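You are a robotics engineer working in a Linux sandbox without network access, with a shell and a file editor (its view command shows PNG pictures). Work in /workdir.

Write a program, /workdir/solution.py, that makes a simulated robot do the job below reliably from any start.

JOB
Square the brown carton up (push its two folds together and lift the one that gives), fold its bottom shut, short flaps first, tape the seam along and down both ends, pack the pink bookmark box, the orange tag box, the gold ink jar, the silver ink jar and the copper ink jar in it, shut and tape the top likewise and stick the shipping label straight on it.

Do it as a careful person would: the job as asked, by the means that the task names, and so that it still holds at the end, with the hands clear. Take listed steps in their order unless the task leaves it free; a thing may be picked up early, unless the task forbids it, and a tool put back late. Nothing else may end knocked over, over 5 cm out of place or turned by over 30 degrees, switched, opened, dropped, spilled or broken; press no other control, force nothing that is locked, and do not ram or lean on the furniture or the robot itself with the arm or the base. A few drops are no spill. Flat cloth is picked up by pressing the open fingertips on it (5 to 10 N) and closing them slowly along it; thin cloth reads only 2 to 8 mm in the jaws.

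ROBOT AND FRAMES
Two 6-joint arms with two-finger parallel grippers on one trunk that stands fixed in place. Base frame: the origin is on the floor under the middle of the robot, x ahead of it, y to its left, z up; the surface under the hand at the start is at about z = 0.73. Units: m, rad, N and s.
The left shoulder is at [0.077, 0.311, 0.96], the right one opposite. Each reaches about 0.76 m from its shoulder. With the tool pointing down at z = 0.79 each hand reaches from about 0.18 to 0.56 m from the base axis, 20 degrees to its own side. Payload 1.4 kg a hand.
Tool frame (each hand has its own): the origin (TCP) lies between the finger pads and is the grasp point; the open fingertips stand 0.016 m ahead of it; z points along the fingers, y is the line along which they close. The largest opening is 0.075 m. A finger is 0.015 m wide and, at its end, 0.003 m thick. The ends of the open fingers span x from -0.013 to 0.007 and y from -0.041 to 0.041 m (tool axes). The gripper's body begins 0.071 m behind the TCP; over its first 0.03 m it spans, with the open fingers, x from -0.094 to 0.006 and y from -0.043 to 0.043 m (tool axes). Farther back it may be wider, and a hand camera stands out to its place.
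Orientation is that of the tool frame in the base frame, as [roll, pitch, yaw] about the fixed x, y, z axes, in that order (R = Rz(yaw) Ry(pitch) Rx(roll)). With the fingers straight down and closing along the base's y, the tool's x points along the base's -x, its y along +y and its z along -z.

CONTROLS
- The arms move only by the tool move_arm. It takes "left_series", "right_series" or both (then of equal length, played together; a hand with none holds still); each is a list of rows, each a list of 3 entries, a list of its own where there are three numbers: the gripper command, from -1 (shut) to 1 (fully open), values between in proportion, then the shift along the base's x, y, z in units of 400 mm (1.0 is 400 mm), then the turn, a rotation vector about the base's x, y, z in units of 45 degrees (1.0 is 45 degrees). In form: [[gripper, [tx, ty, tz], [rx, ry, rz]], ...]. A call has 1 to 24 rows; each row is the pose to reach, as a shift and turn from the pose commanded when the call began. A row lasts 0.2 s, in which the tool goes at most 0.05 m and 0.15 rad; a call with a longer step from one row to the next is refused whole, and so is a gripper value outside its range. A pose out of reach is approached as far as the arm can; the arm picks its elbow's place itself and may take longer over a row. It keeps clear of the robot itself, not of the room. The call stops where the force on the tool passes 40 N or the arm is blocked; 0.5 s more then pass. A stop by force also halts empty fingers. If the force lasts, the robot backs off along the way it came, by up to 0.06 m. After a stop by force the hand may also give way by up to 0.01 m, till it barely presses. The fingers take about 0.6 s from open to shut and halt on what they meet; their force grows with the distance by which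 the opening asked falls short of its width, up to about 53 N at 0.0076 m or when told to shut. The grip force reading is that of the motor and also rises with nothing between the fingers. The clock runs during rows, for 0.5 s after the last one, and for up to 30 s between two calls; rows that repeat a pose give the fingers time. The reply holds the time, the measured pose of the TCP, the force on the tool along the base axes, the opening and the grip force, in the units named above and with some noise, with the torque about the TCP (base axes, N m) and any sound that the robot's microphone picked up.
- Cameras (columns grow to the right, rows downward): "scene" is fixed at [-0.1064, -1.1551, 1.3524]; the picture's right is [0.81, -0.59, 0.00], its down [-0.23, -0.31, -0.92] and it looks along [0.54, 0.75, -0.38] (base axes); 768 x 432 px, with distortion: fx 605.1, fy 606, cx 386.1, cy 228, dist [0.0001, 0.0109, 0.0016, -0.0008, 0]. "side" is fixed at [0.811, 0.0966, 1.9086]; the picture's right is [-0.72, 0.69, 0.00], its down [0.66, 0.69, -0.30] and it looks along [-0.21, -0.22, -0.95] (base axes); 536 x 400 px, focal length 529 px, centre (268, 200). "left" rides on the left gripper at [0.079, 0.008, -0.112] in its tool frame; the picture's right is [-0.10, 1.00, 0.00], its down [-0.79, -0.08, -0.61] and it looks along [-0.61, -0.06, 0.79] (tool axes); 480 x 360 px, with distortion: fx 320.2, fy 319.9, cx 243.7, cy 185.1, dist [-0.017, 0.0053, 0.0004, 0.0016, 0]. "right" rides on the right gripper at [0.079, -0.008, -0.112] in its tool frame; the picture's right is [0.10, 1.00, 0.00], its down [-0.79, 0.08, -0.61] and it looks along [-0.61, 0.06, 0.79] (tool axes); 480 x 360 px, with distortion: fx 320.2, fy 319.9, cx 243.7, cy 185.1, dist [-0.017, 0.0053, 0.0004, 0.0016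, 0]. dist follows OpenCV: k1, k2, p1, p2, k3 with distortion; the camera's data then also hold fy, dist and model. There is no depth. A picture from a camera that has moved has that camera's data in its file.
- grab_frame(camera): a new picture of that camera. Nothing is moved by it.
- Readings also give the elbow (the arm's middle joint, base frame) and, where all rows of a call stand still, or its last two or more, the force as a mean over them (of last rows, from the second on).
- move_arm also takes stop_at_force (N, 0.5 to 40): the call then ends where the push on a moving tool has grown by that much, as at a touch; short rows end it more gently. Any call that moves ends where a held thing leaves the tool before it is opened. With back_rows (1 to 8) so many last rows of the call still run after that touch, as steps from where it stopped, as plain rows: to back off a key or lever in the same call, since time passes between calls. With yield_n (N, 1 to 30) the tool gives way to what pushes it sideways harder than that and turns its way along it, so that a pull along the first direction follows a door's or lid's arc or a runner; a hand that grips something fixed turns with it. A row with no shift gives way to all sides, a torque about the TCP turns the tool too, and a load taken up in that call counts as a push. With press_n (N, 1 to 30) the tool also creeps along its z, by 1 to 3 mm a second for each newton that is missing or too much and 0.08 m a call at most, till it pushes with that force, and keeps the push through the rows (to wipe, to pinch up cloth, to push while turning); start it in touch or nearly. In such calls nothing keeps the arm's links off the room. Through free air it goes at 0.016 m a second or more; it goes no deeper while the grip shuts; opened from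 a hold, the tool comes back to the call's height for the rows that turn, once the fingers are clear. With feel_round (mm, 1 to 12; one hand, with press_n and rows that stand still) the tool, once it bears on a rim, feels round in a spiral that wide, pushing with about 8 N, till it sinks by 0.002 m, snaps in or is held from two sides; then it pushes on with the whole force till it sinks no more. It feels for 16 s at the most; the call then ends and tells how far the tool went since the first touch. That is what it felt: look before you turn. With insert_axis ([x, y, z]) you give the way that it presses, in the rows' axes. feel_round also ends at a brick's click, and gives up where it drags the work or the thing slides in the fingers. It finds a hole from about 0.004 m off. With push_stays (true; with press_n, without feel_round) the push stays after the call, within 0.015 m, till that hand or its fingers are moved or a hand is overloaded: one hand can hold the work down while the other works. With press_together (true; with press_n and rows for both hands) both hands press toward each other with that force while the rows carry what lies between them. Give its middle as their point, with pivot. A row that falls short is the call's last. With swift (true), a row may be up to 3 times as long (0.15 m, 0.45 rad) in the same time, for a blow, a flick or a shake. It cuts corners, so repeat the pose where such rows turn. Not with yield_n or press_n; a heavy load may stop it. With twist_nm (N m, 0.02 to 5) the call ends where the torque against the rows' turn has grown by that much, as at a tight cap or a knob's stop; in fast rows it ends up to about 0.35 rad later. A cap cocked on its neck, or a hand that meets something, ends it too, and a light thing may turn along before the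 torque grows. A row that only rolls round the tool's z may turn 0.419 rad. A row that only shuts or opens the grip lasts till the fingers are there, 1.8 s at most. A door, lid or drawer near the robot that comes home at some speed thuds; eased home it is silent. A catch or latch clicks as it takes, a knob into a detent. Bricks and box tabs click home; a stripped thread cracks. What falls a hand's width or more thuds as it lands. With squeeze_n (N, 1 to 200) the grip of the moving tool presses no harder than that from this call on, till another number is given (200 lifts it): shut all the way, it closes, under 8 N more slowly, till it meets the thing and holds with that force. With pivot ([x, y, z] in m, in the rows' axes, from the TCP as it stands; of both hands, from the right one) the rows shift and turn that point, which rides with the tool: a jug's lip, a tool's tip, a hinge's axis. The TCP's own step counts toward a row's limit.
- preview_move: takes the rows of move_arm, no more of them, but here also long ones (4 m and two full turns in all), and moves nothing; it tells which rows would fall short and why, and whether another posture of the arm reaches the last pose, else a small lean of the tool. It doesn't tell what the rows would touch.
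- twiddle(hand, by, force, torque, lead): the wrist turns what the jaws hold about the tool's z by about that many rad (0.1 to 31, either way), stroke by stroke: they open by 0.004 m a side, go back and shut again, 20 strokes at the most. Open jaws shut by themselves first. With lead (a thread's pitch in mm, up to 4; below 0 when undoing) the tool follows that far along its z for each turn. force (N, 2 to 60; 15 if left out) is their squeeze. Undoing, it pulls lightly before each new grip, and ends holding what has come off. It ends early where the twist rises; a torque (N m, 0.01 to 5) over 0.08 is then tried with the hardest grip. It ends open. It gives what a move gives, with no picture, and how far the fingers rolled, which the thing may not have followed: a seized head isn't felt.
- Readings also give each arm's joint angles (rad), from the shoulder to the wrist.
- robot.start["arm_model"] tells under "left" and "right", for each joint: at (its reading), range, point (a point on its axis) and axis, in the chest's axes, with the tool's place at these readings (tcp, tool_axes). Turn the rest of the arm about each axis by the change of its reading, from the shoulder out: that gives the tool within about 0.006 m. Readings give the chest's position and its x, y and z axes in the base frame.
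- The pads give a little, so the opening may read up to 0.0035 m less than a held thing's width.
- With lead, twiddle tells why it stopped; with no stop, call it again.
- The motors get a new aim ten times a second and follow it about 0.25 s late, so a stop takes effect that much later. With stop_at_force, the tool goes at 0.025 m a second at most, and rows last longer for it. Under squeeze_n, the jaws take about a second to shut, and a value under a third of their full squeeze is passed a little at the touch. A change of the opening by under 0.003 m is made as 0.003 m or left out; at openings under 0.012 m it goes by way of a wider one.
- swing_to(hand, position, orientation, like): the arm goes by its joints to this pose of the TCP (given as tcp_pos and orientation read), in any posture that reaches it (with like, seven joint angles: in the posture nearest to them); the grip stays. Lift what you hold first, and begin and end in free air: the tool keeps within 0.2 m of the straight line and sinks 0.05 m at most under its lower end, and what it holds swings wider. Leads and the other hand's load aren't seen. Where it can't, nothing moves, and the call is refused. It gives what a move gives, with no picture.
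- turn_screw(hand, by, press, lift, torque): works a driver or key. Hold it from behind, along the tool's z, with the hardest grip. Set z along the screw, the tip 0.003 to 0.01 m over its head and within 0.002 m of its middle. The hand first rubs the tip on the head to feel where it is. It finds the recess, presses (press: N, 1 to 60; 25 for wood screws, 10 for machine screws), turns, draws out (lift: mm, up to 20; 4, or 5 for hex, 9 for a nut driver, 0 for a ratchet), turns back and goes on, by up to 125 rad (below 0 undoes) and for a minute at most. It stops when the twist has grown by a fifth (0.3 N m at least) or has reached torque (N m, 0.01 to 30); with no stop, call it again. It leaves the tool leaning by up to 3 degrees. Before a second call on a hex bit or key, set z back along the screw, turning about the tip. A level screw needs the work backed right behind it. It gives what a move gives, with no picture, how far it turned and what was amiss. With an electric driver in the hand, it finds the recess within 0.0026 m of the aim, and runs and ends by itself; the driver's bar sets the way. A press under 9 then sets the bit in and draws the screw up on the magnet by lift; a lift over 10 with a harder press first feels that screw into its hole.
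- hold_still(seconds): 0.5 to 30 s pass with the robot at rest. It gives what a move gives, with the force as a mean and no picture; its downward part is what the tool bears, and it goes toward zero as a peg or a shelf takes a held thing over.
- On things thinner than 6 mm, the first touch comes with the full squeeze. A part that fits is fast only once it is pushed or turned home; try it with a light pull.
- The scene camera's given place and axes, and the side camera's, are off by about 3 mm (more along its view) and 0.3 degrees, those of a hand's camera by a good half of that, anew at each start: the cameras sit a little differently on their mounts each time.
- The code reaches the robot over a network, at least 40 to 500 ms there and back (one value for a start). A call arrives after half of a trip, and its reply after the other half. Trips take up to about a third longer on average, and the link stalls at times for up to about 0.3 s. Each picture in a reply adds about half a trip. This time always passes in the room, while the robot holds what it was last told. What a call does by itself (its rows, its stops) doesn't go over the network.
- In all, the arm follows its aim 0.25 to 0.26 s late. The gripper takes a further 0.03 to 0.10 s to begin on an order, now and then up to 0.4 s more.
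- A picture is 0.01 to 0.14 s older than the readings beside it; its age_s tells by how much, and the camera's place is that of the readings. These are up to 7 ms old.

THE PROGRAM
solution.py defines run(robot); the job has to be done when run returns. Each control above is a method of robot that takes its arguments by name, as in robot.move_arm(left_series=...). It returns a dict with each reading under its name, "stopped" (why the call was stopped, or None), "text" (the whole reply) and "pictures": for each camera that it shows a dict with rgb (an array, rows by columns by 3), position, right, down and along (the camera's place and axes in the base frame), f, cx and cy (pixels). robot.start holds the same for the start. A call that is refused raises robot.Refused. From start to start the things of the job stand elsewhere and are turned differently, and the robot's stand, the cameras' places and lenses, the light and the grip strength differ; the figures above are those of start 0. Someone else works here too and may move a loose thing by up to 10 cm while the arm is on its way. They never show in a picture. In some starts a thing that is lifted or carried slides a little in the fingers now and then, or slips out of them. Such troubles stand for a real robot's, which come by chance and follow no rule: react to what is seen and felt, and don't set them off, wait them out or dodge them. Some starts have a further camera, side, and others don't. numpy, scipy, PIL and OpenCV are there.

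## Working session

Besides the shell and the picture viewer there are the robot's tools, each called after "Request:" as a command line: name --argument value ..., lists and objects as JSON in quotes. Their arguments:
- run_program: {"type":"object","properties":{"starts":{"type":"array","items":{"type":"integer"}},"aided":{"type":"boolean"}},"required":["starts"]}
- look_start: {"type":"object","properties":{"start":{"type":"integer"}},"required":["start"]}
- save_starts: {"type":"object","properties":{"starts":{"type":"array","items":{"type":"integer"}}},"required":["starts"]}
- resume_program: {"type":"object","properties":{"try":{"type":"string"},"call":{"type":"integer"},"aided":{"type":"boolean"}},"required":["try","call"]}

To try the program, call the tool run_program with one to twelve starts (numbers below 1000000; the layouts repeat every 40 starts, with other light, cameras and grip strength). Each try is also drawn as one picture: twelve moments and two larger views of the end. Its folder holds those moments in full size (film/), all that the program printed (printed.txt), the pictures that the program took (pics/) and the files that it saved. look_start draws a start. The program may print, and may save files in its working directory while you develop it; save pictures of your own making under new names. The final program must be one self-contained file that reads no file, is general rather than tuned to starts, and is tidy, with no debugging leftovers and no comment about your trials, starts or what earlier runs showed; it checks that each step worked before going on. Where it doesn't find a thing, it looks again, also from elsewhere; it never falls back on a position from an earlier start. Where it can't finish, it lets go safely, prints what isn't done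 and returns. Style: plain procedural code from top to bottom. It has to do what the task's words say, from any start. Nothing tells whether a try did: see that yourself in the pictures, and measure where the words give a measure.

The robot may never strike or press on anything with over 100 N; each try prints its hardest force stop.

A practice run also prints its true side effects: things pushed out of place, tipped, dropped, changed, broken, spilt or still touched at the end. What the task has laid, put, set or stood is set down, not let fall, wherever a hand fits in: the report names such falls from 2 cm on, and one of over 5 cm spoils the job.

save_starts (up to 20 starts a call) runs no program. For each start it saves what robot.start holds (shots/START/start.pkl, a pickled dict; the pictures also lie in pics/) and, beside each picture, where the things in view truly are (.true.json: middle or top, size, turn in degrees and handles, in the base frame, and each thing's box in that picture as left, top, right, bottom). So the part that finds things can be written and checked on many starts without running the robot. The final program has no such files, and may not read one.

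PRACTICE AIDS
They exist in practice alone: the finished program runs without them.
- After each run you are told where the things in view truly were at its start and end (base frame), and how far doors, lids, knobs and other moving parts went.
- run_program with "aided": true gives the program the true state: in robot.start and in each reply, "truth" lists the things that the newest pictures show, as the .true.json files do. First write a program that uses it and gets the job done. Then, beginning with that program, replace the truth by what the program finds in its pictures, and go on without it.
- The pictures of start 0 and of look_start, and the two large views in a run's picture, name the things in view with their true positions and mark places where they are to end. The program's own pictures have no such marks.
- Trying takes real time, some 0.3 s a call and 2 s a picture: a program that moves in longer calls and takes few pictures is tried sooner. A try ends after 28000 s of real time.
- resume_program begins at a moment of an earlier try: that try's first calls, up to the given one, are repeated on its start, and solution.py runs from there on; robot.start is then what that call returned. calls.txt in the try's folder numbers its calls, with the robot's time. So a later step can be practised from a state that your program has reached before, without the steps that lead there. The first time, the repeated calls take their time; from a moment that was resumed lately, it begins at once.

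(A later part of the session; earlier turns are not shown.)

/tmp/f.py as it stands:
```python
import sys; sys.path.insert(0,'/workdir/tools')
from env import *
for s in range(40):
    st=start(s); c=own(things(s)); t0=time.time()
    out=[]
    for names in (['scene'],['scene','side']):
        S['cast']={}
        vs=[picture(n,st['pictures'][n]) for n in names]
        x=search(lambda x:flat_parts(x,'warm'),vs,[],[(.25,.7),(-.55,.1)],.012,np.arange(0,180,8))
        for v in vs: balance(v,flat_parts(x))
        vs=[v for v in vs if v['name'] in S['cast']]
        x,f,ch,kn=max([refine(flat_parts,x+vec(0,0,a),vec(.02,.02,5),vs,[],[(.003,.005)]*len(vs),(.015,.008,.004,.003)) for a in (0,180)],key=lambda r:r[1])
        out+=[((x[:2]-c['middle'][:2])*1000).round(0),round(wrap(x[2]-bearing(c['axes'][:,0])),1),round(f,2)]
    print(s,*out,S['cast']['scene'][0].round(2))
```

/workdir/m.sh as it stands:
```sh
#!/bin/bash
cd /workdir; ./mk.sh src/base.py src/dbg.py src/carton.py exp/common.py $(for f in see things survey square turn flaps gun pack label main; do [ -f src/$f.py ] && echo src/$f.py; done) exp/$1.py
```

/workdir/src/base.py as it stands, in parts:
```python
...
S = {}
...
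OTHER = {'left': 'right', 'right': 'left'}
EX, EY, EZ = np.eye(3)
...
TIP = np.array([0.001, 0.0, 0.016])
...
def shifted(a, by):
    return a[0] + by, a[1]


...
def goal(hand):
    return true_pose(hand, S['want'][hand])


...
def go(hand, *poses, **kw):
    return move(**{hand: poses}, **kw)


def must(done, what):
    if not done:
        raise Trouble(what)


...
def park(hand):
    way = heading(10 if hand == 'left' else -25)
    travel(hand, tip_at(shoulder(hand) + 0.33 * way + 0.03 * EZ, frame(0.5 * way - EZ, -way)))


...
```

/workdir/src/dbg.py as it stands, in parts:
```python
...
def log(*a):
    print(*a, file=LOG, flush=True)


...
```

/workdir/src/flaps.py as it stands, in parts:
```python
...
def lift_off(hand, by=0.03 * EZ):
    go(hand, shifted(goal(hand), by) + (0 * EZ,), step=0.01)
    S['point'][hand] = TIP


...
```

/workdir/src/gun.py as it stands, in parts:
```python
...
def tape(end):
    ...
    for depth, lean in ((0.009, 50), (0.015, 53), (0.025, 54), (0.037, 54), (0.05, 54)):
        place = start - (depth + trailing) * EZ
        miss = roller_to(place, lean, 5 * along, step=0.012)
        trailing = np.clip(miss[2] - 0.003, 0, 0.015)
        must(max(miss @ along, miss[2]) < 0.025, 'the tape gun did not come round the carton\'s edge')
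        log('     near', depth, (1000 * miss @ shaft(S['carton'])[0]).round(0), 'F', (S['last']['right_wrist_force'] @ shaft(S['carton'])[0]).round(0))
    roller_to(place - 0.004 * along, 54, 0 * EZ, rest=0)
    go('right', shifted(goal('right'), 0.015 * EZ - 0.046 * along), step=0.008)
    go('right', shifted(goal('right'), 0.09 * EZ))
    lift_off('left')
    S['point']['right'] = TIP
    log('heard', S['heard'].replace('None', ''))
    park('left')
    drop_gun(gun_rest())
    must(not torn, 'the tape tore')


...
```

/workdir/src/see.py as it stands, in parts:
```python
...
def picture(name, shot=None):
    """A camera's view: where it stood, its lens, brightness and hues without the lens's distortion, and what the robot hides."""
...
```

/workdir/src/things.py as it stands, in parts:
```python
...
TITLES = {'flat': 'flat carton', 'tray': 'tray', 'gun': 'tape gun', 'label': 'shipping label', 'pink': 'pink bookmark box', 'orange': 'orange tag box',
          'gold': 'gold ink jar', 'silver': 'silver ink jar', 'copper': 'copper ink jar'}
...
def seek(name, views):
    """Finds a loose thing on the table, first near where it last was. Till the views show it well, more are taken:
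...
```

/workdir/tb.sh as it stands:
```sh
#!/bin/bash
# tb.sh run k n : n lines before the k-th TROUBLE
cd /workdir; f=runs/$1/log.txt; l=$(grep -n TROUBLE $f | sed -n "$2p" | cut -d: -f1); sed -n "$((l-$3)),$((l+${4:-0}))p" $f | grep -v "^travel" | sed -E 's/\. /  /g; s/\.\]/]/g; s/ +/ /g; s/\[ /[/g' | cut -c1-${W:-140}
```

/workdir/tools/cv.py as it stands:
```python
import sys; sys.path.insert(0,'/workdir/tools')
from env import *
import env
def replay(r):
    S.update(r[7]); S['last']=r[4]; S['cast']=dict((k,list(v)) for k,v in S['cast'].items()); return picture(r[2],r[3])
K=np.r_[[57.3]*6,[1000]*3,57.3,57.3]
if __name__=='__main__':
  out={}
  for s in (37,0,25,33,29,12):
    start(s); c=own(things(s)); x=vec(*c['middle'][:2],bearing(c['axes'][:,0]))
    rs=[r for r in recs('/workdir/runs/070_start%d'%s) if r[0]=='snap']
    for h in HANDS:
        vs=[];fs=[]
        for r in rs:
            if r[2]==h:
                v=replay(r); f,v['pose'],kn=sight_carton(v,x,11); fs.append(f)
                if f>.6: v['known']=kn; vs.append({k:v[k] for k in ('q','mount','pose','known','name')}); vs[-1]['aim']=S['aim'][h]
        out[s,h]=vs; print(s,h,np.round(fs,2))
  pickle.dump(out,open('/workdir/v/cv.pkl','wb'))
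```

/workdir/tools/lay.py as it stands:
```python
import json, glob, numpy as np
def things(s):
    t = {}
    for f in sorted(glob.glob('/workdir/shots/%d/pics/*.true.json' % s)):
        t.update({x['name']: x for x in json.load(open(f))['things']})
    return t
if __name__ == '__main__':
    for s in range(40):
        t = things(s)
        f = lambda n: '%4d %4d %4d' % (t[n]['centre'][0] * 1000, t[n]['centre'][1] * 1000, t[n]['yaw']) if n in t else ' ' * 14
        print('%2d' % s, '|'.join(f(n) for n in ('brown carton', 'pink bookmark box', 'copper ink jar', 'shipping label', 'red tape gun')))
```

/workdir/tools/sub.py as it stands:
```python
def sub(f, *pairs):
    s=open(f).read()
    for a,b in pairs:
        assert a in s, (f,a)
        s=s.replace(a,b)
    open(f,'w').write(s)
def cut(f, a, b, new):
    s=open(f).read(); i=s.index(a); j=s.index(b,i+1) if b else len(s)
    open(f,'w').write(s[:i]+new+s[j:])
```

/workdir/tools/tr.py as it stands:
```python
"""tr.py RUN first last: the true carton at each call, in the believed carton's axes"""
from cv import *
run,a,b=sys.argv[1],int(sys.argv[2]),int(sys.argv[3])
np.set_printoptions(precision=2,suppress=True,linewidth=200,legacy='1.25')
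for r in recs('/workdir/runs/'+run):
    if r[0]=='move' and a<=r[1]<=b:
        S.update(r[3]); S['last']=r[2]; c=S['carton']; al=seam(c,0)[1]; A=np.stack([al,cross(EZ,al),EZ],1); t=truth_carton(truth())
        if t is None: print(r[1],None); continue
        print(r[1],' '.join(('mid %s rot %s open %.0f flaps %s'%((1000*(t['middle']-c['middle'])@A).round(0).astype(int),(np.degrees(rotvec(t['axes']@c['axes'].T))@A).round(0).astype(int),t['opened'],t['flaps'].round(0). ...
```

```bash
cd /workdir && python3 - <<'EOF'
exec(open('tools/sub.py').read())
sub('src/gun.py',
 ("""    go('right', shifted(goal('right'), 0.09 * EZ))
    lift_off('left')
    S['point']['right'] = TIP
    log('heard', S['heard'].replace('None', ''))
    park('left')
""","""    above = shifted(goal('right'), 0.09 * EZ)
    lifted = go('right', above)
    lift_off('left')
    S['point']['right'] = TIP
    log('heard', S['heard'].replace('None', ''))
    park('left')
    must(lifted or go('right', above), 'the tape gun was stopped')
"""))
EOF
ls runs/130_start468 | head -20; sed -n 100,103p runs/130_start468/calls.txt | cut -c1-600; ls runs/130_start468/pics | head -5; cat src/dbg.py | head -70
```

```text
calls.txt
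film
film.png
log.txt
pics
printed.txt
rec.pkl
solution.py
100 232.0 s move_arm
101 233.4 s move_arm
102 234.6 s move_arm
103 235.8 s move_arm
000_left.json
000_left.png
000_right.json
000_right.png
000_scene.json
import pickle
REC = open('rec.pkl', 'wb')
LOG = open('log.txt', 'w')
np.set_printoptions(precision=4, suppress=True, linewidth=200, legacy='1.25')


def log(*a):
    print(*a, file=LOG, flush=True)


def slim(r):
    return {k: v for k, v in r.items() if k != 'pictures'}


def dump(*a):
    pickle.dump(a, REC)
    REC.flush()


def mine():
    return {k: v for k, v in S.items() if k not in ('robot', 'last', 'axes', 'n', 'cache', 'seen', 'fresh')}


def trace(r, plan):
    S['n'] = S.get('n', 0) + 1
    S['fresh'] = {}
    dump('move', S['n'], slim(r), mine(), list(plan))
    for h in plan:
        g, G = goal(h)
        log('  #%d %s' % (S['n'], h[0]), (tip(h) * 1000).round(0), 'e', ((tip(h) - g - G @ S['point'][h]) * 1000).round(0), 'F', np.round(r[h + '_wrist_force']), 'w%.1f/%.0f' % (1000 * r[h + '_gripper_width'], r[h + '_finger_force']), (r['stopped'] or '')[:70])
    for line in r['text'].split('\n'):
        if not line.startswith(('t:', 'stop', 'left_', 'right_', 'chest', 'left joints', 'right joints')) and line:
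            log('     !', line)


def truth():
    t = S['last'].get('truth') or []
    t = t['things'] if isinstance(t, dict) else t
    return {x['name']: x for x in t}


def wait(t):
    S['n'] = S.get('n', 0) + 1
    S['last'] = S['robot'].hold_still(seconds=t)


def mark(name):
    wait(0.5)
    dump('move', S['n'], slim(S['last']), mine(), [])
    log('MARK', name, S['n'])


def resume(robot, run, n):
    begin(robot)
    f = open('/workdir/runs/%s/rec.pkl' % run, 'rb')
    while True:
        try:
            r = pickle.load(f)
        except EOFError:
            break
        if r[0] == 'move' and r[1] <= n:
            S.update(r[3])
    S['n'] = n
    log('resumed', run, n, robot.start.get('t'))



def grab(name):
    S['n'] = S.get('n', 0) + 1
    r = S['robot'].grab_frame(camera=name)
```

```bash
cd /workdir && W=150 ./tb.sh 130_start466 2 14 1; W=150 ./tb.sh 130_start466 3 10 1; W=150 ./tb.sh 130_start467 1 16 1; grep -n TROUBLE runs/130_start467/log.txt
```

```text
 #423 r [464 -332 851] e [3 0 2] F [-0 -1 -2] w21.8/55 
 #424 r [462 -325 851] e [10 -11 -0] F [3 -2 -3] w21.8/55 
 #425 r [446 -299 856] e [-2 7 -3] F [6 -6 -3] w21.8/56 
 off 4 [-7 0 -3]
 #426 r [438 -289 868] e [-8 12 -6] F [2 -3 -7] w22.2/55 
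 off 19 [-15 -2 -6]
 #427 r [430 -275 882] e [-13 19 -4] F [1 -3 -7] w22.6/55 
 off 31 [-23 -4 -4]
 #428 r [431 -273 890] e [-9 14 -2] F [4 -6 -4] w22.6/55 
 edge -18 past -20 sunk 16 False
 #429 r [418 -276 867] e [-17 -7 -22] F [4 -2 -2] w22.6/55 
 off 7 [-0 -18 -22]
 #430 r [409 -276 854] e [-22 -16 -28] F [4 -2 -0] w22.6/55 
 off 16 [5 -26 -28]
TROUBLE 430 the tape gun has left the carton
 #431 r [455 -286 1067] e [-1 -9 -9] F [1 -0 -6] w22.2/55 
 #506 r [448 -496 776] e [-2 4 -4] F [3 -2 -4] w21.8/55 
 #507 r [450 -499 776] e [0 1 -4] F [3 -3 -4] w21.8/55 
 #508 r [550 -323 854] e [-1 4 -6] F [-1 2 -7] w21.8/55 
 #509 r [536 -309 853] e [-2 3 4] F [0 0 -3] w21.8/55 
 #510 r [538 -309 850] e [-0 2 1] F [-3 3 -5] w21.8/55 
 #511 r [523 -293 844] e [-2 3 -7] F [5 -3 -2] w21.8/55 
 #512 r [468 -239 857] e [-51 50 -2] F [5 -3 -4] w21.8/55 
 off 4 [-71 -5 -2]
TROUBLE 512 the tape gun has left the carton
 #513 r [565 -312 1035] e [-4 9 -11] F [0 0 -5] w21.8/55 
 #466 l [370 10 965] e [-2 -1 -2] F [-3 3 -2] w0.0/11 
 see #468 0 ['sc', 'le'] found 0.78 [442 -206 783] yaw 132 open 90 [90 90 90 90 1 2 1 2] ERR [-3 -5 0] rot [0 0 -0] open 0 flaps [90 90 90 90 2 1 0 -0
 #469 l [383 359 988] e [-2 1 -2] F [3 0 1] w0.0/11 
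relay lorange cost 0.5 [0.39 0.08 90 ]
 #470 r [360 -438 989] e [1 1 -1] F [2 -1 1] w65.1/0 
 #471 l [459 104 802] e [-2 -1 2] F [-4 3 -1] w74.8/0 
 #472 l [462 106 802] e [1 2 2] F [-6 3 1] w74.8/0 
 #473 l [461 105 800] e [-0 1 -0] F [-5 3 0] w74.8/0 
 fit orange [0.4543 0.1021 88.7257] found 0.49 doubt 3.6 [('left', 1366)] ERR -3 25 -0
 fit orange [0.4536 0.0738 88.7269] found 0.88 doubt 1.8 [('left', 1090)] ERR -3 -3 -0
 fit orange [0.4535 0.0651 88.664 ] found 0.50 doubt 2.4 [('left', 905)] ERR -4 -12 -0
 fit orange [0.4822 0.1015 -1.3542] found 0.42 doubt 2.0 [('left', 1297)] ERR 25 24 90
TROUBLE 474 the orange tag box was moved
 #475 r [358 -438 988] e [-1 1 -2] F [3 -1 1] w75.0/0 
741:TROUBLE 474 the orange tag box was moved
1060:TROUBLE 728 a flap is still up
1119:TROUBLE 768 the right arm was stopped on its way
1426:TROUBLE 960 the right arm was stopped on its way
```

```bash
cd /workdir && W=150 ./tb.sh 130_start466 2 48 0 | head -36; cd tools; python3 tr.py 130_start466 412 430 | cut -c1-90
```

```text
 #398 l [355 -132 988] e [-1 1 -1] F [-3 4 -2] w74.9/0 
 #399 l [355 -133 989] e [-1 0 -0] F [-3 3 -1] w74.9/0 
 #400 l [352 -130 960] e [-2 -0 2] F [0 0 2] w74.9/0 
 press 0.048 [-1 -1 2]
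 #401 l [357 -125 940] e [-7 0 -0] F [-1 -0 3] w74.9/0 
 press 0.03 [-3 -6 -0]
 #402 l [363 -122 925] e [-10 1 -3] F [-1 0 5] w67.9/0 
 press 0.018 [-3 -4 -3]
 #403 l [363 -124 912] e [-11 -0 -6] F [-1 -1 6] w58.1/0 
 press 0.008 [-1 -4 -6]
 #404 l [363 -124 905] e [-10 2 -5] F [-1 2 12] w51.1/0 
 press 0 [-1 1 -5]
 #405 l [362 -124 904] e [-11 2 -6] F [-2 3 12] w51.1/0 
 press 0 [-1 -1 -6]
 #406 r [456 -252 937] e [-1 -0 -4] F [-0 0 -2] w0.0/39 
 see #408 0 ['sc', 'ri'] found 0.77 [392 -193 857] yaw -65 open 90 [104 116 92 90 0 -0 -1 0] ERR [-0 1 1] rot [-0 0 1] open -1 flaps [90 90 88 92 -1 0
MARK shut 409
 #410 r [461 -546 963] e [53 95 165] F [-4 3 -0] w49.5/0 
 #411 r [407 -642 800] e [-1 -0 2] F [-1 3 0] w49.5/0 
 #412 r [407 -642 800] e [-1 -0 2] F [-3 5 0] w49.5/0 
 fit gun [0.4467 -0.5675 44.7302] found 0.91 doubt 1.7 [('right', 1162)] ERR -1 -2 -0
 #414 r [407 -643 760] e [-0 -2 2] F [-0 1 1] w49.5/0 
 #415 r [407 -643 746] e [-0 -2 3] F [-0 0 1] w49.5/0 
 #416 r [408 -641 743] e [1 0 0] F [-2 5 2] w49.5/0 
 #417 r [408 -641 743] e [0 1 0] F [-4 7 1] w21.8/55 
 #418 r [409 -640 774] e [2 2 -9] F [0 -1 -6] w21.8/56 
 #419 r [447 -440 782] e [-3 60 2] F [4 -3 -3] w21.8/55 
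 #420 r [452 -496 778] e [2 4 -2] F [2 -3 -4] w21.8/55 
 #421 r [469 -348 859] e [0 3 -2] F [-0 0 -6] w21.8/55 
 #422 r [462 -335 851] e [1 -2 2] F [-0 -1 -1] w21.8/55 
 #423 r [464 -332 851] e [3 0 2] F [-0 -1 -2] w21.8/55 
 #424 r [462 -325 851] e [10 -11 -0] F [3 -2 -3] w21.8/55 
 #425 r [446 -299 856] e [-2 7 -3] F [6 -6 -3] w21.8/56 
 off 4 [-7 0 -3]
 #426 r [438 -289 868] e [-8 12 -6] F [2 -3 -7] w22.2/55 
 off 19 [-15 -2 -6]
412 mid [ 1 0 -1] rot [ 0 0 -1] open 91 flaps [90 90 89 92 -1 0 0 0]  rx [-0.3  0.9  0.4] 
414 mid [ 1 0 -1] rot [ 0 0 -1] open 91 flaps [90 90 89 92 -1 0 0 0]  rx [-0.3  0.9  0.4] 
415 mid [ 1 0 -1] rot [ 0 0 -1] open 91 flaps [90 90 89 92 -1 0 0 0]  rx [-0.3  0.9  0.4] 
416 mid [ 1 0 -1] rot [ 0 0 -1] open 91 flaps [90 90 89 92 -1 0 0 0]  rx [-0.3  0.9  0.4] 
417 mid [ 1 0 -1] rot [ 0 0 -1] open 91 flaps [90 90 89 92 -1 0 0 0]  rx [-0.3  0.9  0.4] 
418 mid [ 1 0 -1] rot [ 0 0 -1] open 91 flaps [90 90 89 92 -1 0 0 0]  rx [-0.3  0.9  0.4] 
419 mid [ 1 0 -1] rot [ 0 0 -1] open 91 flaps [90 90 89 92 -1 0 0 0]  rx [-0.8 -0.1 -0.6] 
420 mid [ 1 0 -1] rot [ 0 0 -1] open 91 flaps [90 90 89 92 -1 0 0 0]  rx [-0.3 -0.3 -0.9] 
421 mid [ 1 0 -1] rot [ 0 0 -1] open 91 flaps [90 90 89 92 -1 0 0 0]  rx [-0.1 -0.4 -0.9] 
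422 mid [ 1 0 -1] rot [ 0 0 -1] open 91 flaps [90 90 89 92 -1 0 0 0]  rx [-0.2 -0.4 -0.9] 
423 mid [ 1 0 -1] rot [ 0 0 -1] open 91 flaps [90 90 89 92 -1 0 0 0]  rx [-0.2 -0.4 -0.9] 
424 mid [ 1 0 -1] rot [ 0 0 -1] open 91 flaps [90 90 89 92 -1 0 0 0]  rx [-0.1 -0.4 -0.9] 
425 mid [ 1 0 -1] rot [ 0 0 -1] open 91 flaps [90 90 89 92 -1 0 0 0]  rx [-0.2 -0.4 -0.9] 
426 mid [ 1 0 -1] rot [ 0 0 -1] open 91 flaps [90 90 89 92 -1 0 0 0]  rx [-0.2 -0.4 -0.9] 
427 mid [ 1 0 -1] rot [ 0 0 -1] open 91 flaps [90 90 89 92 -1 0 0 0]  rx [-0.2 -0.4 -0.9] 
428 mid [ 1 0 -1] rot [ 0 0 -1] open 91 flaps [90 90 89 92 -1 0 0 0]  rx [-0.2 -0.4 -0.9] 
429 mid [ 1 0 -1] rot [ 0 0 -1] open 91 flaps [90 90 89 92 -1 0 0 0]  rx [-0.1 -0.4 -0.9] 
430 mid [ 1 0 -1] rot [ 0 0 -1] open 91 flaps [90 90 89 92 -1 0 0 0]  rx [-0.  -0.5 -0.9] 
```

```bash
cd /workdir && W=150 ./tb.sh 130_start466 3 42 0 | head -36; cd tools; python3 tr.py 130_start466 490 512 | cut -c1-90
```

```text
MARK shut 486
 #487 r [410 -650 809] e [2 -9 11] F [0 -0 1] w49.9/0 
anchor right
 #488 r [409 -650 807] e [1 -8 9] F [-1 2 2] w49.9/0 
 #489 r [407 -636 794] e [-1 6 -4] F [-1 1 2] w49.9/0 
 fit gun [0.4308 -0.5748 46.3347] found 0.05 doubt 24.0 [('right', 1208)] ERR -17 -9 1
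 fit gun [0.5371 -0.4893 46.3704] found 0.76 doubt 2.6 [('right', 0)] ERR 89 77 1
 fit gun [0.5382 -0.4902 45.9849] found 0.76 doubt 2.6 [('right', 0)] ERR 90 76 1
 fit gun [0.4961 -0.5341 45.7777] found 0.35 doubt 5.0 [('right', 258)] ERR 48 32 1
 fit gun [0.5392 -0.4858 44.6906] found 0.74 doubt 4.4 [('side', 309)] ERR -0 6 -1
 fit gun [0.5392 -0.4884 350.4413] found 0.41 doubt 13.1 [('side', 319), ('scene', 204)] ERR -0 3 -56
 fit gun [0.5403 -0.4826 87.226 ] found 0.45 doubt 12.4 [('side', 308), ('scene', 182)] ERR 1 9 41
aim right 0.3 [0.18 -0.11 -0.98] 0.34
 #493 r [375 -573 887] e [-16 -9 -49] F [4 -2 0] w0.0/39 
 #494 r [389 -563 931] e [-1 1 -5] F [4 -2 0] w0.0/40 
 fit gun [0.5423 -0.4919 45.232 ] found 0.79 doubt 2.2 [('right', 488), ('side', 309)] ERR 3 -0 -1
 fit gun [0.5392 -0.4884 350.4413] found 0.41 doubt 13.1 [('side', 319), ('scene', 204)] ERR -0 3 -56
 fit gun [0.3965 -0.7039 226.0478] found 0.42 doubt 1.5 [('right', 1361), ('right', 693)] ERR -143 -212 -180
 #496 l [380 357 989] e [0 1 1] F [2 -1 -0] w49.9/0 
 #497 r [469 -530 874] e [-35 36 76] F [-4 4 -2] w49.9/0 
 #498 r [503 -567 800] e [-1 -1 2] F [-4 5 0] w49.9/0 
 #499 r [506 -565 801] e [2 1 3] F [-2 1 1] w49.9/0 
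 fit gun [0.5406 -0.4911 45.3052] found 0.91 doubt 1.7 [('right', 1159)] ERR 1 0 -1
 #501 r [504 -564 759] e [2 1 1] F [-1 -1 2] w49.9/0 
 #502 r [504 -564 746] e [2 1 3] F [-0 0 2] w49.9/0 
 #503 r [500 -567 742] e [-2 -1 -1] F [-3 4 1] w49.9/0 
 #504 r [500 -567 742] e [-2 -1 -1] F [-2 4 2] w21.8/55 
 #505 r [501 -567 772] e [-1 -1 -11] F [0 0 -6] w21.8/56 
 #506 r [448 -496 776] e [-2 4 -4] F [3 -2 -4] w21.8/55 
 #507 r [450 -499 776] e [0 1 -4] F [3 -3 -4] w21.8/55 
 #508 r [550 -323 854] e [-1 4 -6] F [-1 2 -7] w21.8/55 
 #509 r [536 -309 853] e [-2 3 4] F [0 0 -3] w21.8/55 
 #510 r [538 -309 850] e [-0 2 1] F [-3 3 -5] w21.8/55 
 #511 r [523 -293 844] e [-2 3 -7] F [5 -3 -2] w21.8/55 
 #512 r [468 -239 857] e [-51 50 -2] F [5 -3 -4] w21.8/55 
 off 4 [-71 -5 -2]
493 mid [ 2 -2 -1] rot [0 0 0] open 90 flaps [87 90 90 92 1 1 0 0]  rx [-0.4 -0.9  0.1] lx
494 mid [ 2 -2 -1] rot [0 0 0] open 90 flaps [87 90 90 92 1 1 0 0]  rx [ 0.2 -0.9  0.4] lx
496 mid [-39 93 -1] rot [ 0 0 -28] open 90 flaps [85 87 88 92 -1 1 0 0]  rx [ 0.3 -0.9  0.
497 mid [-39 93 -1] rot [ 0 0 -28] open 90 flaps [85 87 88 92 -1 1 0 0]  rx [-0.9  0.5 -0.
498 mid [-39 93 -1] rot [ 0 0 -28] open 90 flaps [85 87 88 92 -1 1 0 0]  rx [-0.1  0.9  0.
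499 mid [-39 93 -1] rot [ 0 0 -28] open 90 flaps [85 87 88 92 -1 1 0 0]  rx [-0.1  0.9  0.
501 mid [-40 93 -1] rot [ 0 0 -28] open 90 flaps [85 90 88 92 -1 1 0 0]  rx [-0.1  0.9  0.
502 mid [-40 93 -1] rot [ 0 0 -28] open 90 flaps [85 90 88 92 -1 1 0 0]  rx [-0.1  0.9  0.
503 mid [-40 93 -1] rot [ 0 0 -28] open 90 flaps [85 90 88 92 -1 1 0 0]  rx [-0.1  0.9  0.
504 mid [-40 93 -1] rot [ 0 0 -28] open 90 flaps [85 90 88 92 -1 1 0 0]  rx [-0.1  0.9  0.
505 mid [-40 93 -1] rot [ 0 0 -28] open 90 flaps [85 90 88 92 -1 1 0 0]  rx [-0.1  0.9  0.
506 mid [-39 93 -1] rot [ 0 0 -28] open 90 flaps [85 87 88 92 -1 1 0 0]  rx [-0.3 -0.2 -0.
507 mid [-39 93 -1] rot [ 0 0 -28] open 90 flaps [85 87 88 92 -1 1 0 0]  rx [-0.3 -0.2 -0.
508 mid [-39 93 -1] rot [ 0 0 -28] open 90 flaps [45 87 52 92 -1 1 0 0]  rx [-0.1 -0.4 -0.
509 mid [-39 93 -1] rot [ 0 0 -28] open 90 flaps [45 87 52 92 -1 1 0 0]  rx [-0.2 -0.4 -0.
510 mid [-39 93 -1] rot [ 0 0 -28] open 90 flaps [45 87 52 92 -1 1 0 0]  rx [-0.2 -0.4 -0.
511 mid [-39 93 -1] rot [ 0 0 -28] open 90 flaps [45 87 52 92 -1 1 0 0]  rx [-0.2 -0.4 -0.
512 mid [-41 94 -1] rot [ 0 0 -28] open 90 flaps [45 87 52 92 -1 1 0 0]  rx [-0.4 -0.4 -0.
```

```bash
cd /workdir && grep -n "^def note\b\|^def note(" -A95 src/things.py | sed -n 1,110p; grep -n "^def stay" -B8 -A40 src/base.py
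```

```text
138:def note(name, x, rise=0.0):
139-    """Keeps a thing's place and turn, and the room that it takes."""
140-    S['at'][name] = x
141-    if name == 'gun':
142-        p, G = lying_gun(x)
143-        S['things'][name] = [box(p, G, [0.05, 0.05, 0.027]), box(p + G @ vec(0.085, -0.04, 0), G, [0.032, 0.024, 0.027]),
144-                             box(p + G @ vec(-0.125, -0.025, 0), G, [0.065, 0.011, 0.015])]
145-    elif name == 'label':
146-        S['things'][name] = [part(placed(x, TABLE), middle, half, None)[0] for middle, half in
147-                             ((vec(0.033, 0, 0.0375), (0.059, 0.06, 0.0375)), (vec(-0.04, 0, 0.0745), (0.015, 0.042, 0.004)))]
148-    elif name == 'tray':
149-        S['things'][name] = [thing_parts(name, x)[0][0]]
150-    else:
151-        foot = TABLE + rise + (0.004 if gaps(vec(x[0], x[1], TABLE), S['things']['tray']) <= 0 else 0)
152-        S['things'][name] = [box(*placed(x, foot + SIZES[name][2] / 2), SIZES[name] / 2)]
153-
154-
155-def look_down(target, lean=0.0, hand=None):
156-    """A view from above a place, by the camera of the nearer hand."""
157-    hand = hand or ('left' if target[1] > -0.08 else 'right')
158-    if np.linalg.norm((tip(OTHER[hand]) - target)[:2]) < 0.25:
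159-        park(OTHER[hand])
160-    S['grip'][hand] = -1
161-    aim_camera(hand, vec(target[0], target[1], TABLE + 0.02), lean * EY - EZ, 0.34)
162-    return picture(hand)
163-
164-
165-def seek(name, views):
166-    """Finds a loose thing on the table, first near where it last was. Till the views show it well, more are taken:
167-    from above its likeliest place, and all over the table."""
168-    S['things'].pop(name, None)
169-    last = S['at'].get(name)
170-    spots = sorted([vec(x, y, 0) for x in (0.38, 0.58) for y in (-0.55, -0.2, 0.15)], key=lambda p: 0 if last is None else np.linalg.norm((p - last)[:2]))
171-    for k in range(0 if last is None else -3, 11):
172-        x, sureness = locate(name, views, last, (0.13, 0.13)) if k < 0 else locate(name, views, vec(0.5, -0.18), (0.32, 0.62))
173-        if sureness >= 1:
174-            return note(name, x)
175-        x = last if k == -3 else x
176-        target = spots[k // 2] if k > 0 and k % 2 else corners([p[0] for p in thing_parts(name, x)]).mean(0)
177-        views.append(look_down(target, 0.25 * (0, 1, -1)[(k if k < 0 else k // 2) % 3]))
178-    raise Trouble('the %s is not to be found' % TITLES[name])
179-
180-
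181-def recheck(name, hand):
182-    """Looks at a thing again from the hand that hovers over it. Gives the rigid motion by which it is off, or None if that is more than a little."""
183-    old, views, at, opening = S['at'][name], [picture(hand)], goal(hand), S['grip'][hand]
184-    x, sureness = fit_thing(name, old, views)
185-    if sureness < 1.2:
186-        x, sureness = max((x, sureness), locate(name, views, old, (0.12, 0.12)), key=lambda f: f[1])
187-    if sureness >= 1:
188-        note(name, x)
189-    else:
190-        seek(name, views + [picture(camera) for camera in S['fixed']])
191-        park(OTHER[hand])
192-    x = S['at'][name]
193-    turn = rot(EZ, 0 if upright_jar(name) else wrap(x[2] - old[2], 90 if name in JARS else 180 if name in SIZES else 360))
194-    if np.linalg.norm((x - old)[:2]) > 0.015 or turn[0, 0] < 0.99:
195-        return None
196-    if sureness < 1:
197-        S['grip'][hand] = opening
198-        travel(hand, at)
199-        settle(hand)
200-    return vec(x[0], x[1], 0) - turn @ vec(old[0], old[1], 0), turn
201-
202-
203-def level(c):
204-    """The carton resting on the table, with the axis that is most nearly upright quite so."""
205-    up = c['axes'][:, np.abs(c['axes'][2]).argmax()]
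206-    return on_table(moved(c, from_rotvec(cross(up, EZ) * np.sign(up[2]))))
207-
208-
209-def altered(c, x):
210-    """The carton shifted, turned, sheared and with its flaps bent by the numbers x."""
211-    return dict(moved(c, from_rotvec(np.radians(x[3:6])), by=x[:3]), opened=c['opened'] + x[6], flaps=c['flaps'] + x[7:])
212-
213-
214-def flap_angle(c, k, views):
215-    """The angle at which the views show the edges of flap k best."""
216-    angles, others = np.arange(-20 if c['flaps'][k] < 25 else 28, 125, 4), known('carton')
217-    scores = -np.minimum(((angles - c['flaps'][k]) / 30) ** 2, 3)
218-    for i, angle in enumerate(angles):
219-        for view in views:
220-            line = contour(view, carton_parts(bent(c, [k], angle)), others, 0.007)
221-            if len(line['points']) > 3:
222-                miss, sure, pixel = edges(view, line, 0.003)
223-                scores[i] += (np.minimum(sure, 0.5) * np.exp(-0.5 * (miss / (pixel + 0.001)) ** 2) - 0.2).sum()
224-    return angles[scores.argmax()]
225-
226-
227-def fit_carton(c, views, wide=False):
228-    """The carton as the views show it near where it is thought to be, and the share of its outline that they show there."""
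229-    feet = [k for k in range(8) if hinge(c, k)[3][2] < -0.5 and c['flaps'][k] < 25]
230-    c = level(bent(c, feet, 0))
231-    if wide:
232-        x = search(lambda x: carton_parts(moved(c, rot(EZ, x[2]))), views, [], c['middle'], (0.13, 0.13), 0.012, np.arange(-42, 43, 7))[0]
233-        c = moved(c, rot(EZ, x[2]), by=vec(*(x[:2] - c['middle'][:2]), 0))
327-
328-
329-def press(hand, at, force):
330-    """Presses down at a pose with as much of a force as the soft arm gives without taking itself for blocked."""
331-    force = min(force, force * 0.075 / (lead(hand, at, -force * EZ, S['point'][hand]) + 1e-9))
332-    must(any(go(hand, at + (-share * force * EZ,), step=0.01) for share in (1, 0.7)), 'the %s hand cannot press there' % hand)
333-
334-
335:def stay(*hands, rows=2, **options):
336-    return play({h: [(S['want'][h], S['push'][h])] * rows for h in hands}, **options)
337-
338-
339-def settle(*hands, tol=0.0015, tries=3):
340-    """Leads the joints of hands in free air on till they stand where they are wanted."""
341-    for _ in range(tries):
342-        off = [h for h in hands if lag(h) > tol]
343-        if not off:
344-            return
345-        for h in off:
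346-            miss = S['want'][h] - read_joints(h)
347-            miss[np.abs(miss) < 0.002] = 0
348-            way = S['way'][h]
349-            S['trim'][h] = np.clip(S['trim'][h] + 0.8 * miss * np.abs(way), -0.12, 0.12)
350-            S['way'][h] = np.where(miss == 0, way, np.sign(miss) * np.where(way * miss > 0, 1, 0.7))
351-        stay(*off)
352-
353-
354-def open_to(hand, opening):
355-    """Sets the opening that the fingers take with the next move."""
356-    S['grip'][hand] = np.clip(opening / 0.0375 - 1, -1, 1)
357-
358-
359-def grip(hand, opening, rows=3, **options):
360-    open_to(hand, opening)
361-    stay(hand, rows=rows, **options)
362-    return width(hand)
363-
364-
365-# ---------------------------------------------------------------- planning
366-
367-def box(middle, axes, half):
368-    return np.asarray(middle, float), axes, np.asarray(half, float)
369-
370-
371-def obstacles(*but):
372-    """The table, the robot's trunk and the known things as boxes, without those named."""
373-    fixed = [box([0.7, 0, TABLE - 0.2], np.eye(3), [0.55, 2, 0.2]), box([-0.12, 0, 0.59], np.eye(3), [0.3, 0.42, 0.3]),
374-             box([-0.19, 0, 0.9], np.eye(3), [0.3, 0.35, 0.1])]
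375-    return fixed + [b for name, boxes in S['things'].items() if name not in but for b in boxes]
```

```bash
cd /workdir && python3 - <<'EOF'
exec(open('tools/sub.py').read())
sub('src/things.py',
 ("""    else:
        seek(name, views + [picture(camera) for camera in S['fixed']])
""","""    else:
        S['things'].pop(name, None)
        must(not S['push'][OTHER[hand]].any(), 'the %s was moved' % TITLES[name])
        seek(name, views + [picture(camera) for camera in S['fixed']])
"""))
EOF
grep -n "recheck(\|park(" src/*.py | grep -v "^src/dbg" | cut -c1-140;  W=150 ./tb.sh 130_start467 2 22 1; W=150 ./tb.sh 130_start467 3 8 1; W=150 ./tb.sh 130_start467 4 8 1
```

```text
src/base.py:591:def park(hand):
src/flaps.py:56:    park('right')
src/gun.py:37:    if not recheck('gun', 'right'):
src/gun.py:93:            recheck('gun', 'right')
src/gun.py:170:    park('left')
src/gun.py:194:        park(hand)
src/label.py:46:    park('right')
src/label.py:101:    park('left')
src/main.py:32:        park(hand)
src/main.py:38:        park(hand)
src/pack.py:122:    off = recheck(name, hand)
src/pack.py:160:            park('right')
src/pack.py:168:            park('left')
src/survey.py:118:        park(hand)
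src/things.py:159:        park(OTHER[hand])
src/things.py:181:def recheck(name, hand):
src/things.py:193:        park(OTHER[hand])
src/things.py:277:                park(free)
src/things.py:299:        park('right')
src/things.py:302:    park(hand)
 #713 l [372 -164 872] e [-4 -1 -6] F [-0 0 -2] w35.0/0 
 #714 l [385 -159 937] e [1 1 -2] F [-0 -0 -2] w34.8/0 
 see #715 0 ['sc'] found 0.53 [446 -211 783] yaw 131 open 90 [90 90 90 90 90 90 46 90] ERR [-5 -10 1] rot [-0 0 1] open 1 flaps [90 90 90 90 90 93 45 
 see #716 1 ['sc', 'si'] found 0.85 [450 -206 783] yaw 131 open 90 [90 90 90 90 90 90 47 90] ERR [-2 -4 0] rot [0 0 1] open 1 flaps [90 90 90 90 90 93
 #717 l [396 -154 911] e [-3 2 -4] F [-2 3 0] w74.8/0 
 #718 l [401 -156 919] e [3 0 5] F [-2 3 -0] w74.8/0 
 #719 l [398 -158 918] e [-1 -2 3] F [0 0 2] w74.8/0 
 #720 l [395 -154 887] e [-2 -1 3] F [-0 0 2] w74.8/0 
 press 0.048 [-0 -2 3]
 #721 l [400 -145 864] e [-6 -0 -2] F [-2 0 3] w74.8/1 
 press 0.03 [-3 -3 -2]
 #722 l [401 -145 850] e [-11 -3 -4] F [-2 -1 5] w68.0/0 
 press 0.018 [-2 -7 -4]
 #723 l [403 -144 836] e [-12 -2 -7] F [-1 -2 6] w58.3/0 
 press 0.008 [-3 -3 -7]
 #724 l [401 -145 830] e [-13 -1 -5] F [-2 1 10] w51.3/0 
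 press 0 [-3 -1 -5]
 #725 l [401 -145 830] e [-14 0 -5] F [-4 5 9] w51.3/0 
 press 0 [-3 -1 -5]
 #726 r [506 -228 858] e [-3 0 -9] F [1 1 -1] w0.0/41 
 see #728 0 ['sc', 'ri'] found 0.72 [450 -204 783] yaw 131 open 90 [90 90 90 90 88 90 36 100] ERR [-2 -3 1] rot [-0 0 1] open 1 flaps [90 90 90 90 90 
TROUBLE 728 a flap is still up
 #729 r [507 -228 859] e [-3 0 -8] F [1 0 -2] w0.0/42 
 #762 r [409 -640 757] e [1 2 -1] F [0 -0 1] w50.4/0 
 #763 r [409 -641 744] e [1 1 1] F [-0 1 1] w50.4/0 
 #764 r [410 -642 745] e [1 -0 2] F [-2 6 2] w50.4/0 
 #765 r [409 -641 745] e [1 1 2] F [-2 6 2] w21.8/53 
 #766 r [414 -638 782] e [5 4 -1] F [0 0 -2] w26.0/0 
 #767 r [570 -529 826] e [120 -29 46] F [-1 1 1] w0.0/26 stopped in row 1 (right hand): the held thing left the tool; the comma
 #768 l [409 -146 829] e [3 0 -6] F [1 2 10] w50.4/0 
TROUBLE 768 the right arm was stopped on its way
 #769 r [420 -635 795] e [-0 0 -0] F [0 -0 -1] w0.0/27 
 fit gun [0.4481 -0.5698 43.3724] found 0.76 doubt 1.9 [('right', 454)] ERR -0 -4 -1
 #955 r [408 -638 758] e [1 5 0] F [-1 1 0] w49.9/0 
 #956 r [411 -641 746] e [4 2 3] F [1 -1 2] w49.9/0 
 #957 r [407 -643 743] e [0 -0 0] F [1 0 2] w49.9/0 
 #958 r [406 -643 743] e [-1 0 -0] F [-3 2 4] w21.8/54 
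 #959 r [407 -642 774] e [-0 1 -9] F [0 0 -6] w21.8/54 
 #960 r [546 -599 819] e [61 -14 36] F [2 -2 2] w0.0/41 stopped in row 11 (right hand): the held thing left the tool; the comm
TROUBLE 960 the right arm was stopped on its way
 #961 r [546 -599 819] e [-0 -1 0] F [0 1 -0] w0.0/41 
```

```bash
cd /workdir && ./m.sh full && cp solution.py /tmp/debug131.py && (OMP_NUM_THREADS=1 LIM=12 timeout 200 python3 tools/dry.py 6 2>&1 | tail -8 | cut -c1-200); python3 tools/clean.py; wc -l solution.py; python3 -m pyflakes solution.py 2>&1 | head
```

```text
 6 572c 1185s 27s  | lift_f0l:q3 0.08  
unused top: []
2592 lines; longest [176, 187, 188, 193, 194]
2591 solution.py
python3.13: No module named pyflakes
```

```bash
cd /workdir && cp solution.py /tmp/clean131.py && sed -n 1,40p solution.py && tail -30 solution.py; grep -n "log(\|mark(\|truth\|judge\|trace" solution.py | head
```

```text
"""Squares a flat carton up, shuts and tapes its bottom, packs it, shuts and tapes its top and labels it.

The soft arms are calibrated on the flat carton and led by their friction and load. Things are found by fitting
their outlines to the pictures. Each step checks its result, and is tried anew from a fresh look where it failed.
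Places are in metres in the base frame, angles in degrees except those of the joints; a pose is (place, axes).
"""
import numpy as np
import cv2
from scipy.optimize import least_squares
from scipy.spatial.transform import Rotation

S = {}
HANDS = ('left', 'right')
OTHER = {'left': 'right', 'right': 'left'}
EX, EY, EZ = np.eye(3)
TABLE = 0.73
LOW = np.array([-2.58, -1.535, 0.035, -1.535, -1.535, -2.059])
HIGH = np.array([2.58, 2.059, 3.05, 1.535, 1.535, 2.059])
DRAG = np.radians([0.42, 1.0, 1.0, 1.0, 1.1, 0.85])
STIFF = np.array([80.0, 80.0, 80.0, 10.0, 10.0, 10.0])
TIP = np.array([0.001, 0.0, 0.016])
TIP_CORNERS = np.array([[x, y, 0.016] for x in (-0.004, 0.007) for y in (-0.002, 0.002)])


class Trouble(Exception):
    pass


# ---------------------------------------------------------------- geometry

def vec(*a):
    return np.array(a, float)


def unit(v):
    v = np.asarray(v, float)
    return v / np.linalg.norm(v)


def heading(deg):
            ('pressing the label on', press_label, ()), ('putting the tape gun back', put_gun_back, ())])
TRIES = 6


def attempt(what, step, arguments):
    """Tries a step several times, letting go after each failure. Tells whether it was done."""
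    for S['attempt'] in range(TRIES):
        try:
            step(*arguments)
            return True
        except (Trouble, S['robot'].Refused) as trouble:
            print('While %s: %s.' % (what, trouble))
        for _ in range(3):
            try:
                let_go()
                break
            except (Trouble, S['robot'].Refused) as trouble:
                print('While letting go: %s.' % trouble)
        if S['taken']:
            break
    return False


def run(robot):
    begin(robot)
    for i, step in enumerate(STEPS):
        if not attempt(*step):
            print('Not done: %s.' % '; '.join(what for what, _, _ in STEPS[i:]))
            return
    print('The carton is packed, taped and labelled.')
722:                hues=np.log(soft[..., :2] / soft[..., 1:]), glare=ramp(soft[..., 0], 240, 258), free=(rgba[..., 3] > 0.99).astype(np.uint8), arms=np.zeros((0, 4)), likeness={})
770:            like = np.log(light) / 0.4 - np.maximum(np.hypot(a, b) - 0.15, 0) / 0.1
1057:    others, best, traces = known(name), (vec(*middle[:2], 0), 0), [(0.5, middle)] * (name in S['lying'])
1064:                traces.append((share, at))
1068:        near = [at for _, at in sorted(traces, key=lambda trace: -trace[0]) if close_up(views[-1], vec(*at[:2], TABLE + 0.02)[None])]
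2408:    blue = cv2.morphologyEx(np.log(np.maximum(view['look'] @ vec(1, -1 / 9, -1 / 3), 1)), cv2.MORPH_CLOSE, np.ones((7, 7)))
```

Request:
run_program --starts '[472,473,474,475,476,477,478,479,480,481,482,483]' --aided false

```text
start 472: the program ran to its end; ended at 1629 s after 822 calls; force stops 0; side effects: none; picture: runs/131_start472/film.png
truly, at the start (base frame, m): pink bookmark box middle [0.292, 0.047, 0.746], turned -85.0 degrees; brown carton inside top [0.356, -0.195, 0.808], turned -106.0 degrees; orange tag box middle [0.377, 0.055, 0.75], turned -85.0 degrees; gold ink jar middle [0.448, 0.126, 0.754], turned -85.0 degrees; silver ink jar middle [0.454, 0.062, 0.754], turned -85.0 degrees; copper ink jar middle [0.46, -0.002, 0.754], turned -85.0 degrees; shipping label middle [0.602, -0.018, 0.805], turned -92.0 degrees; brown carton left bottom flap middle [0.328, -0.15, 0.738], turned to 0.0 degrees (shut 90.0, open 0.0); brown carton front bottom flap middle [0.314, -0.182, 0.732], turned to 0.0 degrees (shut 90.0, open 0.0); brown carton left wall middle [0.409, -0.174, 0.738], turned to 2.0 degrees (shut 90.0, open 0.0); brown carton back bottom flap middle [0.272, -0.326, 0.741], turned to 0.0 degrees (shut 90.0, open 0.0); brown carton back wall middle [0.357, -0.351, 0.741], turned to 178.0 degrees (shut 90.0, open 0.0); brown carton right bottom flap middle [0.265, -0.361, 0.734], turned to -0.0 degrees (shut 90.0, open 0.0); brown carton left top flap middle [0.49, -0.198, 0.738], turned to 0.0 degrees (shut 90.0, open 0.0); brown carton front top flap middle [0.484, -0.233, 0.732], turned to 0.0 degrees (shut 90.0, open 0.0); brown carton right wall middle [0.347, -0.385, 0.734], turned to 2.0 degrees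 (shut 90.0, open 0.0)
truly, at the end (base frame, m): brown carton middle [0.502, -0.171, 0.782], turned -53.0 degrees; pink bookmark box middle [0.48, -0.21, 0.749], turned 127.0 degrees; brown carton inside top [0.441, -0.217, 0.738], turned -53.0 degrees; orange tag box middle [0.433, -0.255, 0.753], turned 120.0 degrees; silver ink jar middle [0.479, -0.221, 0.781], turned 44.0 degrees; shipping label middle [0.46, -0.202, 0.836], turned -144.0 degrees; brown carton back top flap middle [0.412, -0.244, 0.834], turned to 89.1 degrees (shut 90.0, open 0.0); brown carton right top flap middle [0.486, -0.279, 0.829], turned to 89.7 degrees (shut 90.0, open 0.0); brown carton back wall middle [0.382, -0.267, 0.782], turned to 91.7 degrees (shut 90.0, open 0.0); brown carton right wall middle [0.509, -0.308, 0.782], turned to 88.3 degrees (shut 90.0, open 0.0); brown carton front top flap middle [0.471, -0.194, 0.833], turned to 89.9 degrees (shut 90.0, open 0.0); red tape gun middle [0.38, -0.65, 0.759], turned 15.0 degrees; orange t-shirt middle [0.601, 0.303, 0.766], its own corners (two of the hem, then the upper outer ends) [[0.605, 0.224, 0.735], [0.597, 0.296, 0.735], [0.699, 0.352, 0.735], [0.524, 0.248, 0.735]], the middle of its top edge [0.624, 0.387, 0.739], 21% lying open; brown carton left top flap middle [0.398, -0.16, 0.826], turned to 94.0 degrees (shut 90.0, open 0.0); brown carton back bottom flap middle [0.412, -0.244, 0.732], turned to 90.0 degrees (shut 90.0, open 0.0); shirt basket middle [0.61, 0.3, 0.772], turned 0.0 degrees
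truly, parts that move: brown carton left bottom flap turns from 90 (shut) to 0 (open) degrees: 0 at the start, 0 to 99.1 on the way, 89.7 at the end; brown carton front bottom flap turns from 90 (shut) to 0 (open) degrees: 0 at the start, -1 to 90.3 on the way, 90 at the end; brown carton left wall turns from 90 (shut) to 0 (open) degrees: 2 at the start, 2 to 135 on the way, 88.3 at the end; brown carton back bottom flap turns from 90 (shut) to 0 (open) degrees: 0 at the start, -4.2 to 90.2 on the way, 90 at the end; brown carton back wall turns from 90 (shut) to 0 (open) degrees: 178 at the start, 45 to 178 on the way, 91.7 at the end; brown carton right bottom flap turns from 90 (shut) to 0 (open) degrees: -0 at the start, -5.1 to 172 on the way, 89.7 at the end; brown carton left top flap turns from 90 (shut) to 0 (open) degrees: 0 at the start, -4.4 to 172 on the way, 94 at the end; brown carton front top flap turns from 90 (shut) to 0 (open) degrees: 0 at the start, 0 to 90.3 on the way, 89.9 at the end
The carton is packed, taped and labelled.

start 473: the program ran to its end; ended at 2242 s after 1033 calls; force stops 1, the hardest at 40 N; side effects: none; picture: runs/131_start473/film.png
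truly, at the start (base frame, m): brown carton middle [0.377, -0.044, 0.732], turned -100.0 degrees; pink bookmark box middle [0.33, 0.194, 0.746], turned -90.0 degrees; brown carton inside top [0.333, -0.037, 0.808], turned -100.0 degrees; orange tag box middle [0.415, 0.194, 0.75], turned -90.0 degrees; gold ink jar middle [0.493, 0.258, 0.754], turned -90.0 degrees; silver ink jar middle [0.493, 0.194, 0.754], turned -90.0 degrees; copper ink jar middle [0.493, 0.13, 0.754], turned -90.0 degrees; shipping label middle [0.655, 0.155, 0.805], turned -115.0 degrees; brown carton front bottom flap middle [0.29, -0.029, 0.732], turned to 0.0 degrees (shut 90.0, open 0.0); brown carton left bottom flap middle [0.3, 0.005, 0.738], turned to 0.0 degrees (shut 90.0, open 0.0); brown carton back bottom flap middle [0.263, -0.176, 0.741], turned to 0.0 degrees (shut 90.0, open 0.0); brown carton left wall middle [0.383, -0.01, 0.738], turned to 2.0 degrees (shut 90.0, open 0.0); brown carton back wall middle [0.351, -0.192, 0.741], turned to 178.0 degrees (shut 90.0, open 0.0); brown carton right bottom flap middle [0.261, -0.212, 0.734], turned to -0.0 degrees (shut 90.0, open 0.0); brown carton left top flap middle [0.467, -0.025, 0.738], turned to 0.0 degrees (shut 90.0, open 0.0); brown carton front top flap middle [0.465, -0.06, 0.732], turned to 0.0 degrees (shut 90.0, open 0.0)
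truly, at the end (base frame, m): brown carton middle [0.487, -0.149, 0.782], turned -49.0 degrees; pink bookmark box middle [0.468, -0.19, 0.749], turned -49.0 degrees; brown carton inside top [0.429, -0.199, 0.738], turned -49.0 degrees; orange tag box middle [0.431, -0.248, 0.753], turned -50.0 degrees; silver ink jar middle [0.467, -0.198, 0.781], turned 54.0 degrees; shipping label middle [0.448, -0.18, 0.835], turned -140.0 degrees; brown carton back top flap middle [0.402, -0.226, 0.833], turned to 90.0 degrees (shut 90.0, open 0.0); brown carton right top flap middle [0.478, -0.256, 0.829], turned to 89.9 degrees (shut 90.0, open 0.0); red tape gun middle [0.469, -0.471, 0.759], turned -4.0 degrees; brown carton back wall middle [0.373, -0.251, 0.782], turned to 91.0 degrees (shut 90.0, open 0.0); brown carton right wall middle [0.503, -0.285, 0.782], turned to 89.0 degrees (shut 90.0, open 0.0); order tray middle [0.409, 0.182, 0.735], turned -89.0 degrees; brown carton front top flap middle [0.459, -0.174, 0.833], turned to 90.2 degrees (shut 90.0, open 0.0); brown carton left top flap middle [0.382, -0.144, 0.826], turned to 94.9 degrees (shut 90.0, open 0.0); brown carton back bottom flap middle [0.402, -0.226, 0.732], turned to 90.0 degrees (shut 90.0, open 0.0); orange t-shirt middle [0.65, 0.453, 0.766], its own corners (two of the hem, then the upper outer ends) [[0.655, 0.374, 0.735], [0.647, 0.446, 0.735], [0.749, 0.503, 0.735], [0.574, 0.398, 0.735]], the middle of its top edge [0.673, 0.537, 0.739], 21% lying open
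truly, parts that move: brown carton front bottom flap turns from 90 (shut) to 0 (open) degrees: 0 at the start, -2.1 to 90.3 on the way, 90 at the end; brown carton left bottom flap turns from 90 (shut) to 0 (open) degrees: 0 at the start, 0 to 95.3 on the way, 89.7 at the end; brown carton back bottom flap turns from 90 (shut) to 0 (open) degrees: 0 at the start, -1.6 to 90.3 on the way, 90 at the end; brown carton left wall turns from 90 (shut) to 0 (open) degrees: 2 at the start, 2 to 135 on the way, 89 at the end; brown carton back wall turns from 90 (shut) to 0 (open) degrees: 178 at the start, 45 to 178 on the way, 91 at the end; brown carton right bottom flap turns from 90 (shut) to 0 (open) degrees: -0 at the start, -1.2 to 172 on the way, 89.7 at the end; brown carton left top flap turns from 90 (shut) to 0 (open) degrees: 0 at the start, -4 to 172 on the way, 94.9 at the end; brown carton front top flap turns from 90 (shut) to 0 (open) degrees: 0 at the start, -0.4 to 90.3 on the way, 90.2 at the end
While shutting and taping the bottom: the tape gun has left the carton.
While packing the pink bookmark box: the pink bookmark box was moved.
While packing the orange tag box: the orange tag box was moved.
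While packing the gold ink jar: the gold ink jar was moved.
While packing the silver ink jar: the silver ink jar was moved.
The carton is packed, taped and labelled.

start 474: the program ran to its end; ended at 1537 s after 813 calls; force stops 0; side effects: none; picture: runs/131_start474/film.png
truly, at the start (base frame, m): brown carton middle [0.399, -0.267, 0.732], turned -52.0 degrees; pink bookmark box middle [0.285, 0.005, 0.746], turned -90.0 degrees; brown carton inside top [0.364, -0.295, 0.808], turned -52.0 degrees; orange tag box middle [0.37, 0.005, 0.75], turned -90.0 degrees; gold ink jar middle [0.448, 0.069, 0.754], turned -90.0 degrees; silver ink jar middle [0.448, 0.005, 0.754], turned -90.0 degrees; copper ink jar middle [0.448, -0.059, 0.754], turned -90.0 degrees; shipping label middle [0.58, -0.073, 0.805], turned -83.0 degrees; brown carton left bottom flap middle [0.311, -0.293, 0.738], turned to 0.0 degrees (shut 90.0, open 0.0); brown carton left wall middle [0.377, -0.24, 0.738], turned to 2.0 degrees (shut 90.0, open 0.0); brown carton front bottom flap middle [0.329, -0.323, 0.732], turned to 0.0 degrees (shut 90.0, open 0.0); brown carton left top flap middle [0.444, -0.187, 0.738], turned to 0.0 degrees (shut 90.0, open 0.0); brown carton front top flap middle [0.468, -0.212, 0.732], turned to 0.0 degrees (shut 90.0, open 0.0); orange t-shirt middle [0.601, 0.253, 0.766], its own corners (two of the hem, then the upper outer ends) [[0.605, 0.174, 0.735], [0.597, 0.246, 0.735], [0.699, 0.302, 0.735], [0.524, 0.198, 0.735]], the middle of its top edge [0.624, 0.337, 0.739], 21% lying open; shirt basket middle [0.61, 0.25, 0.772], turned 0.0 degrees; brown carton back bottom flap middle [0.423, -0.44, 0.741], turned to 0.0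 degrees (shut 90.0, open 0.0)
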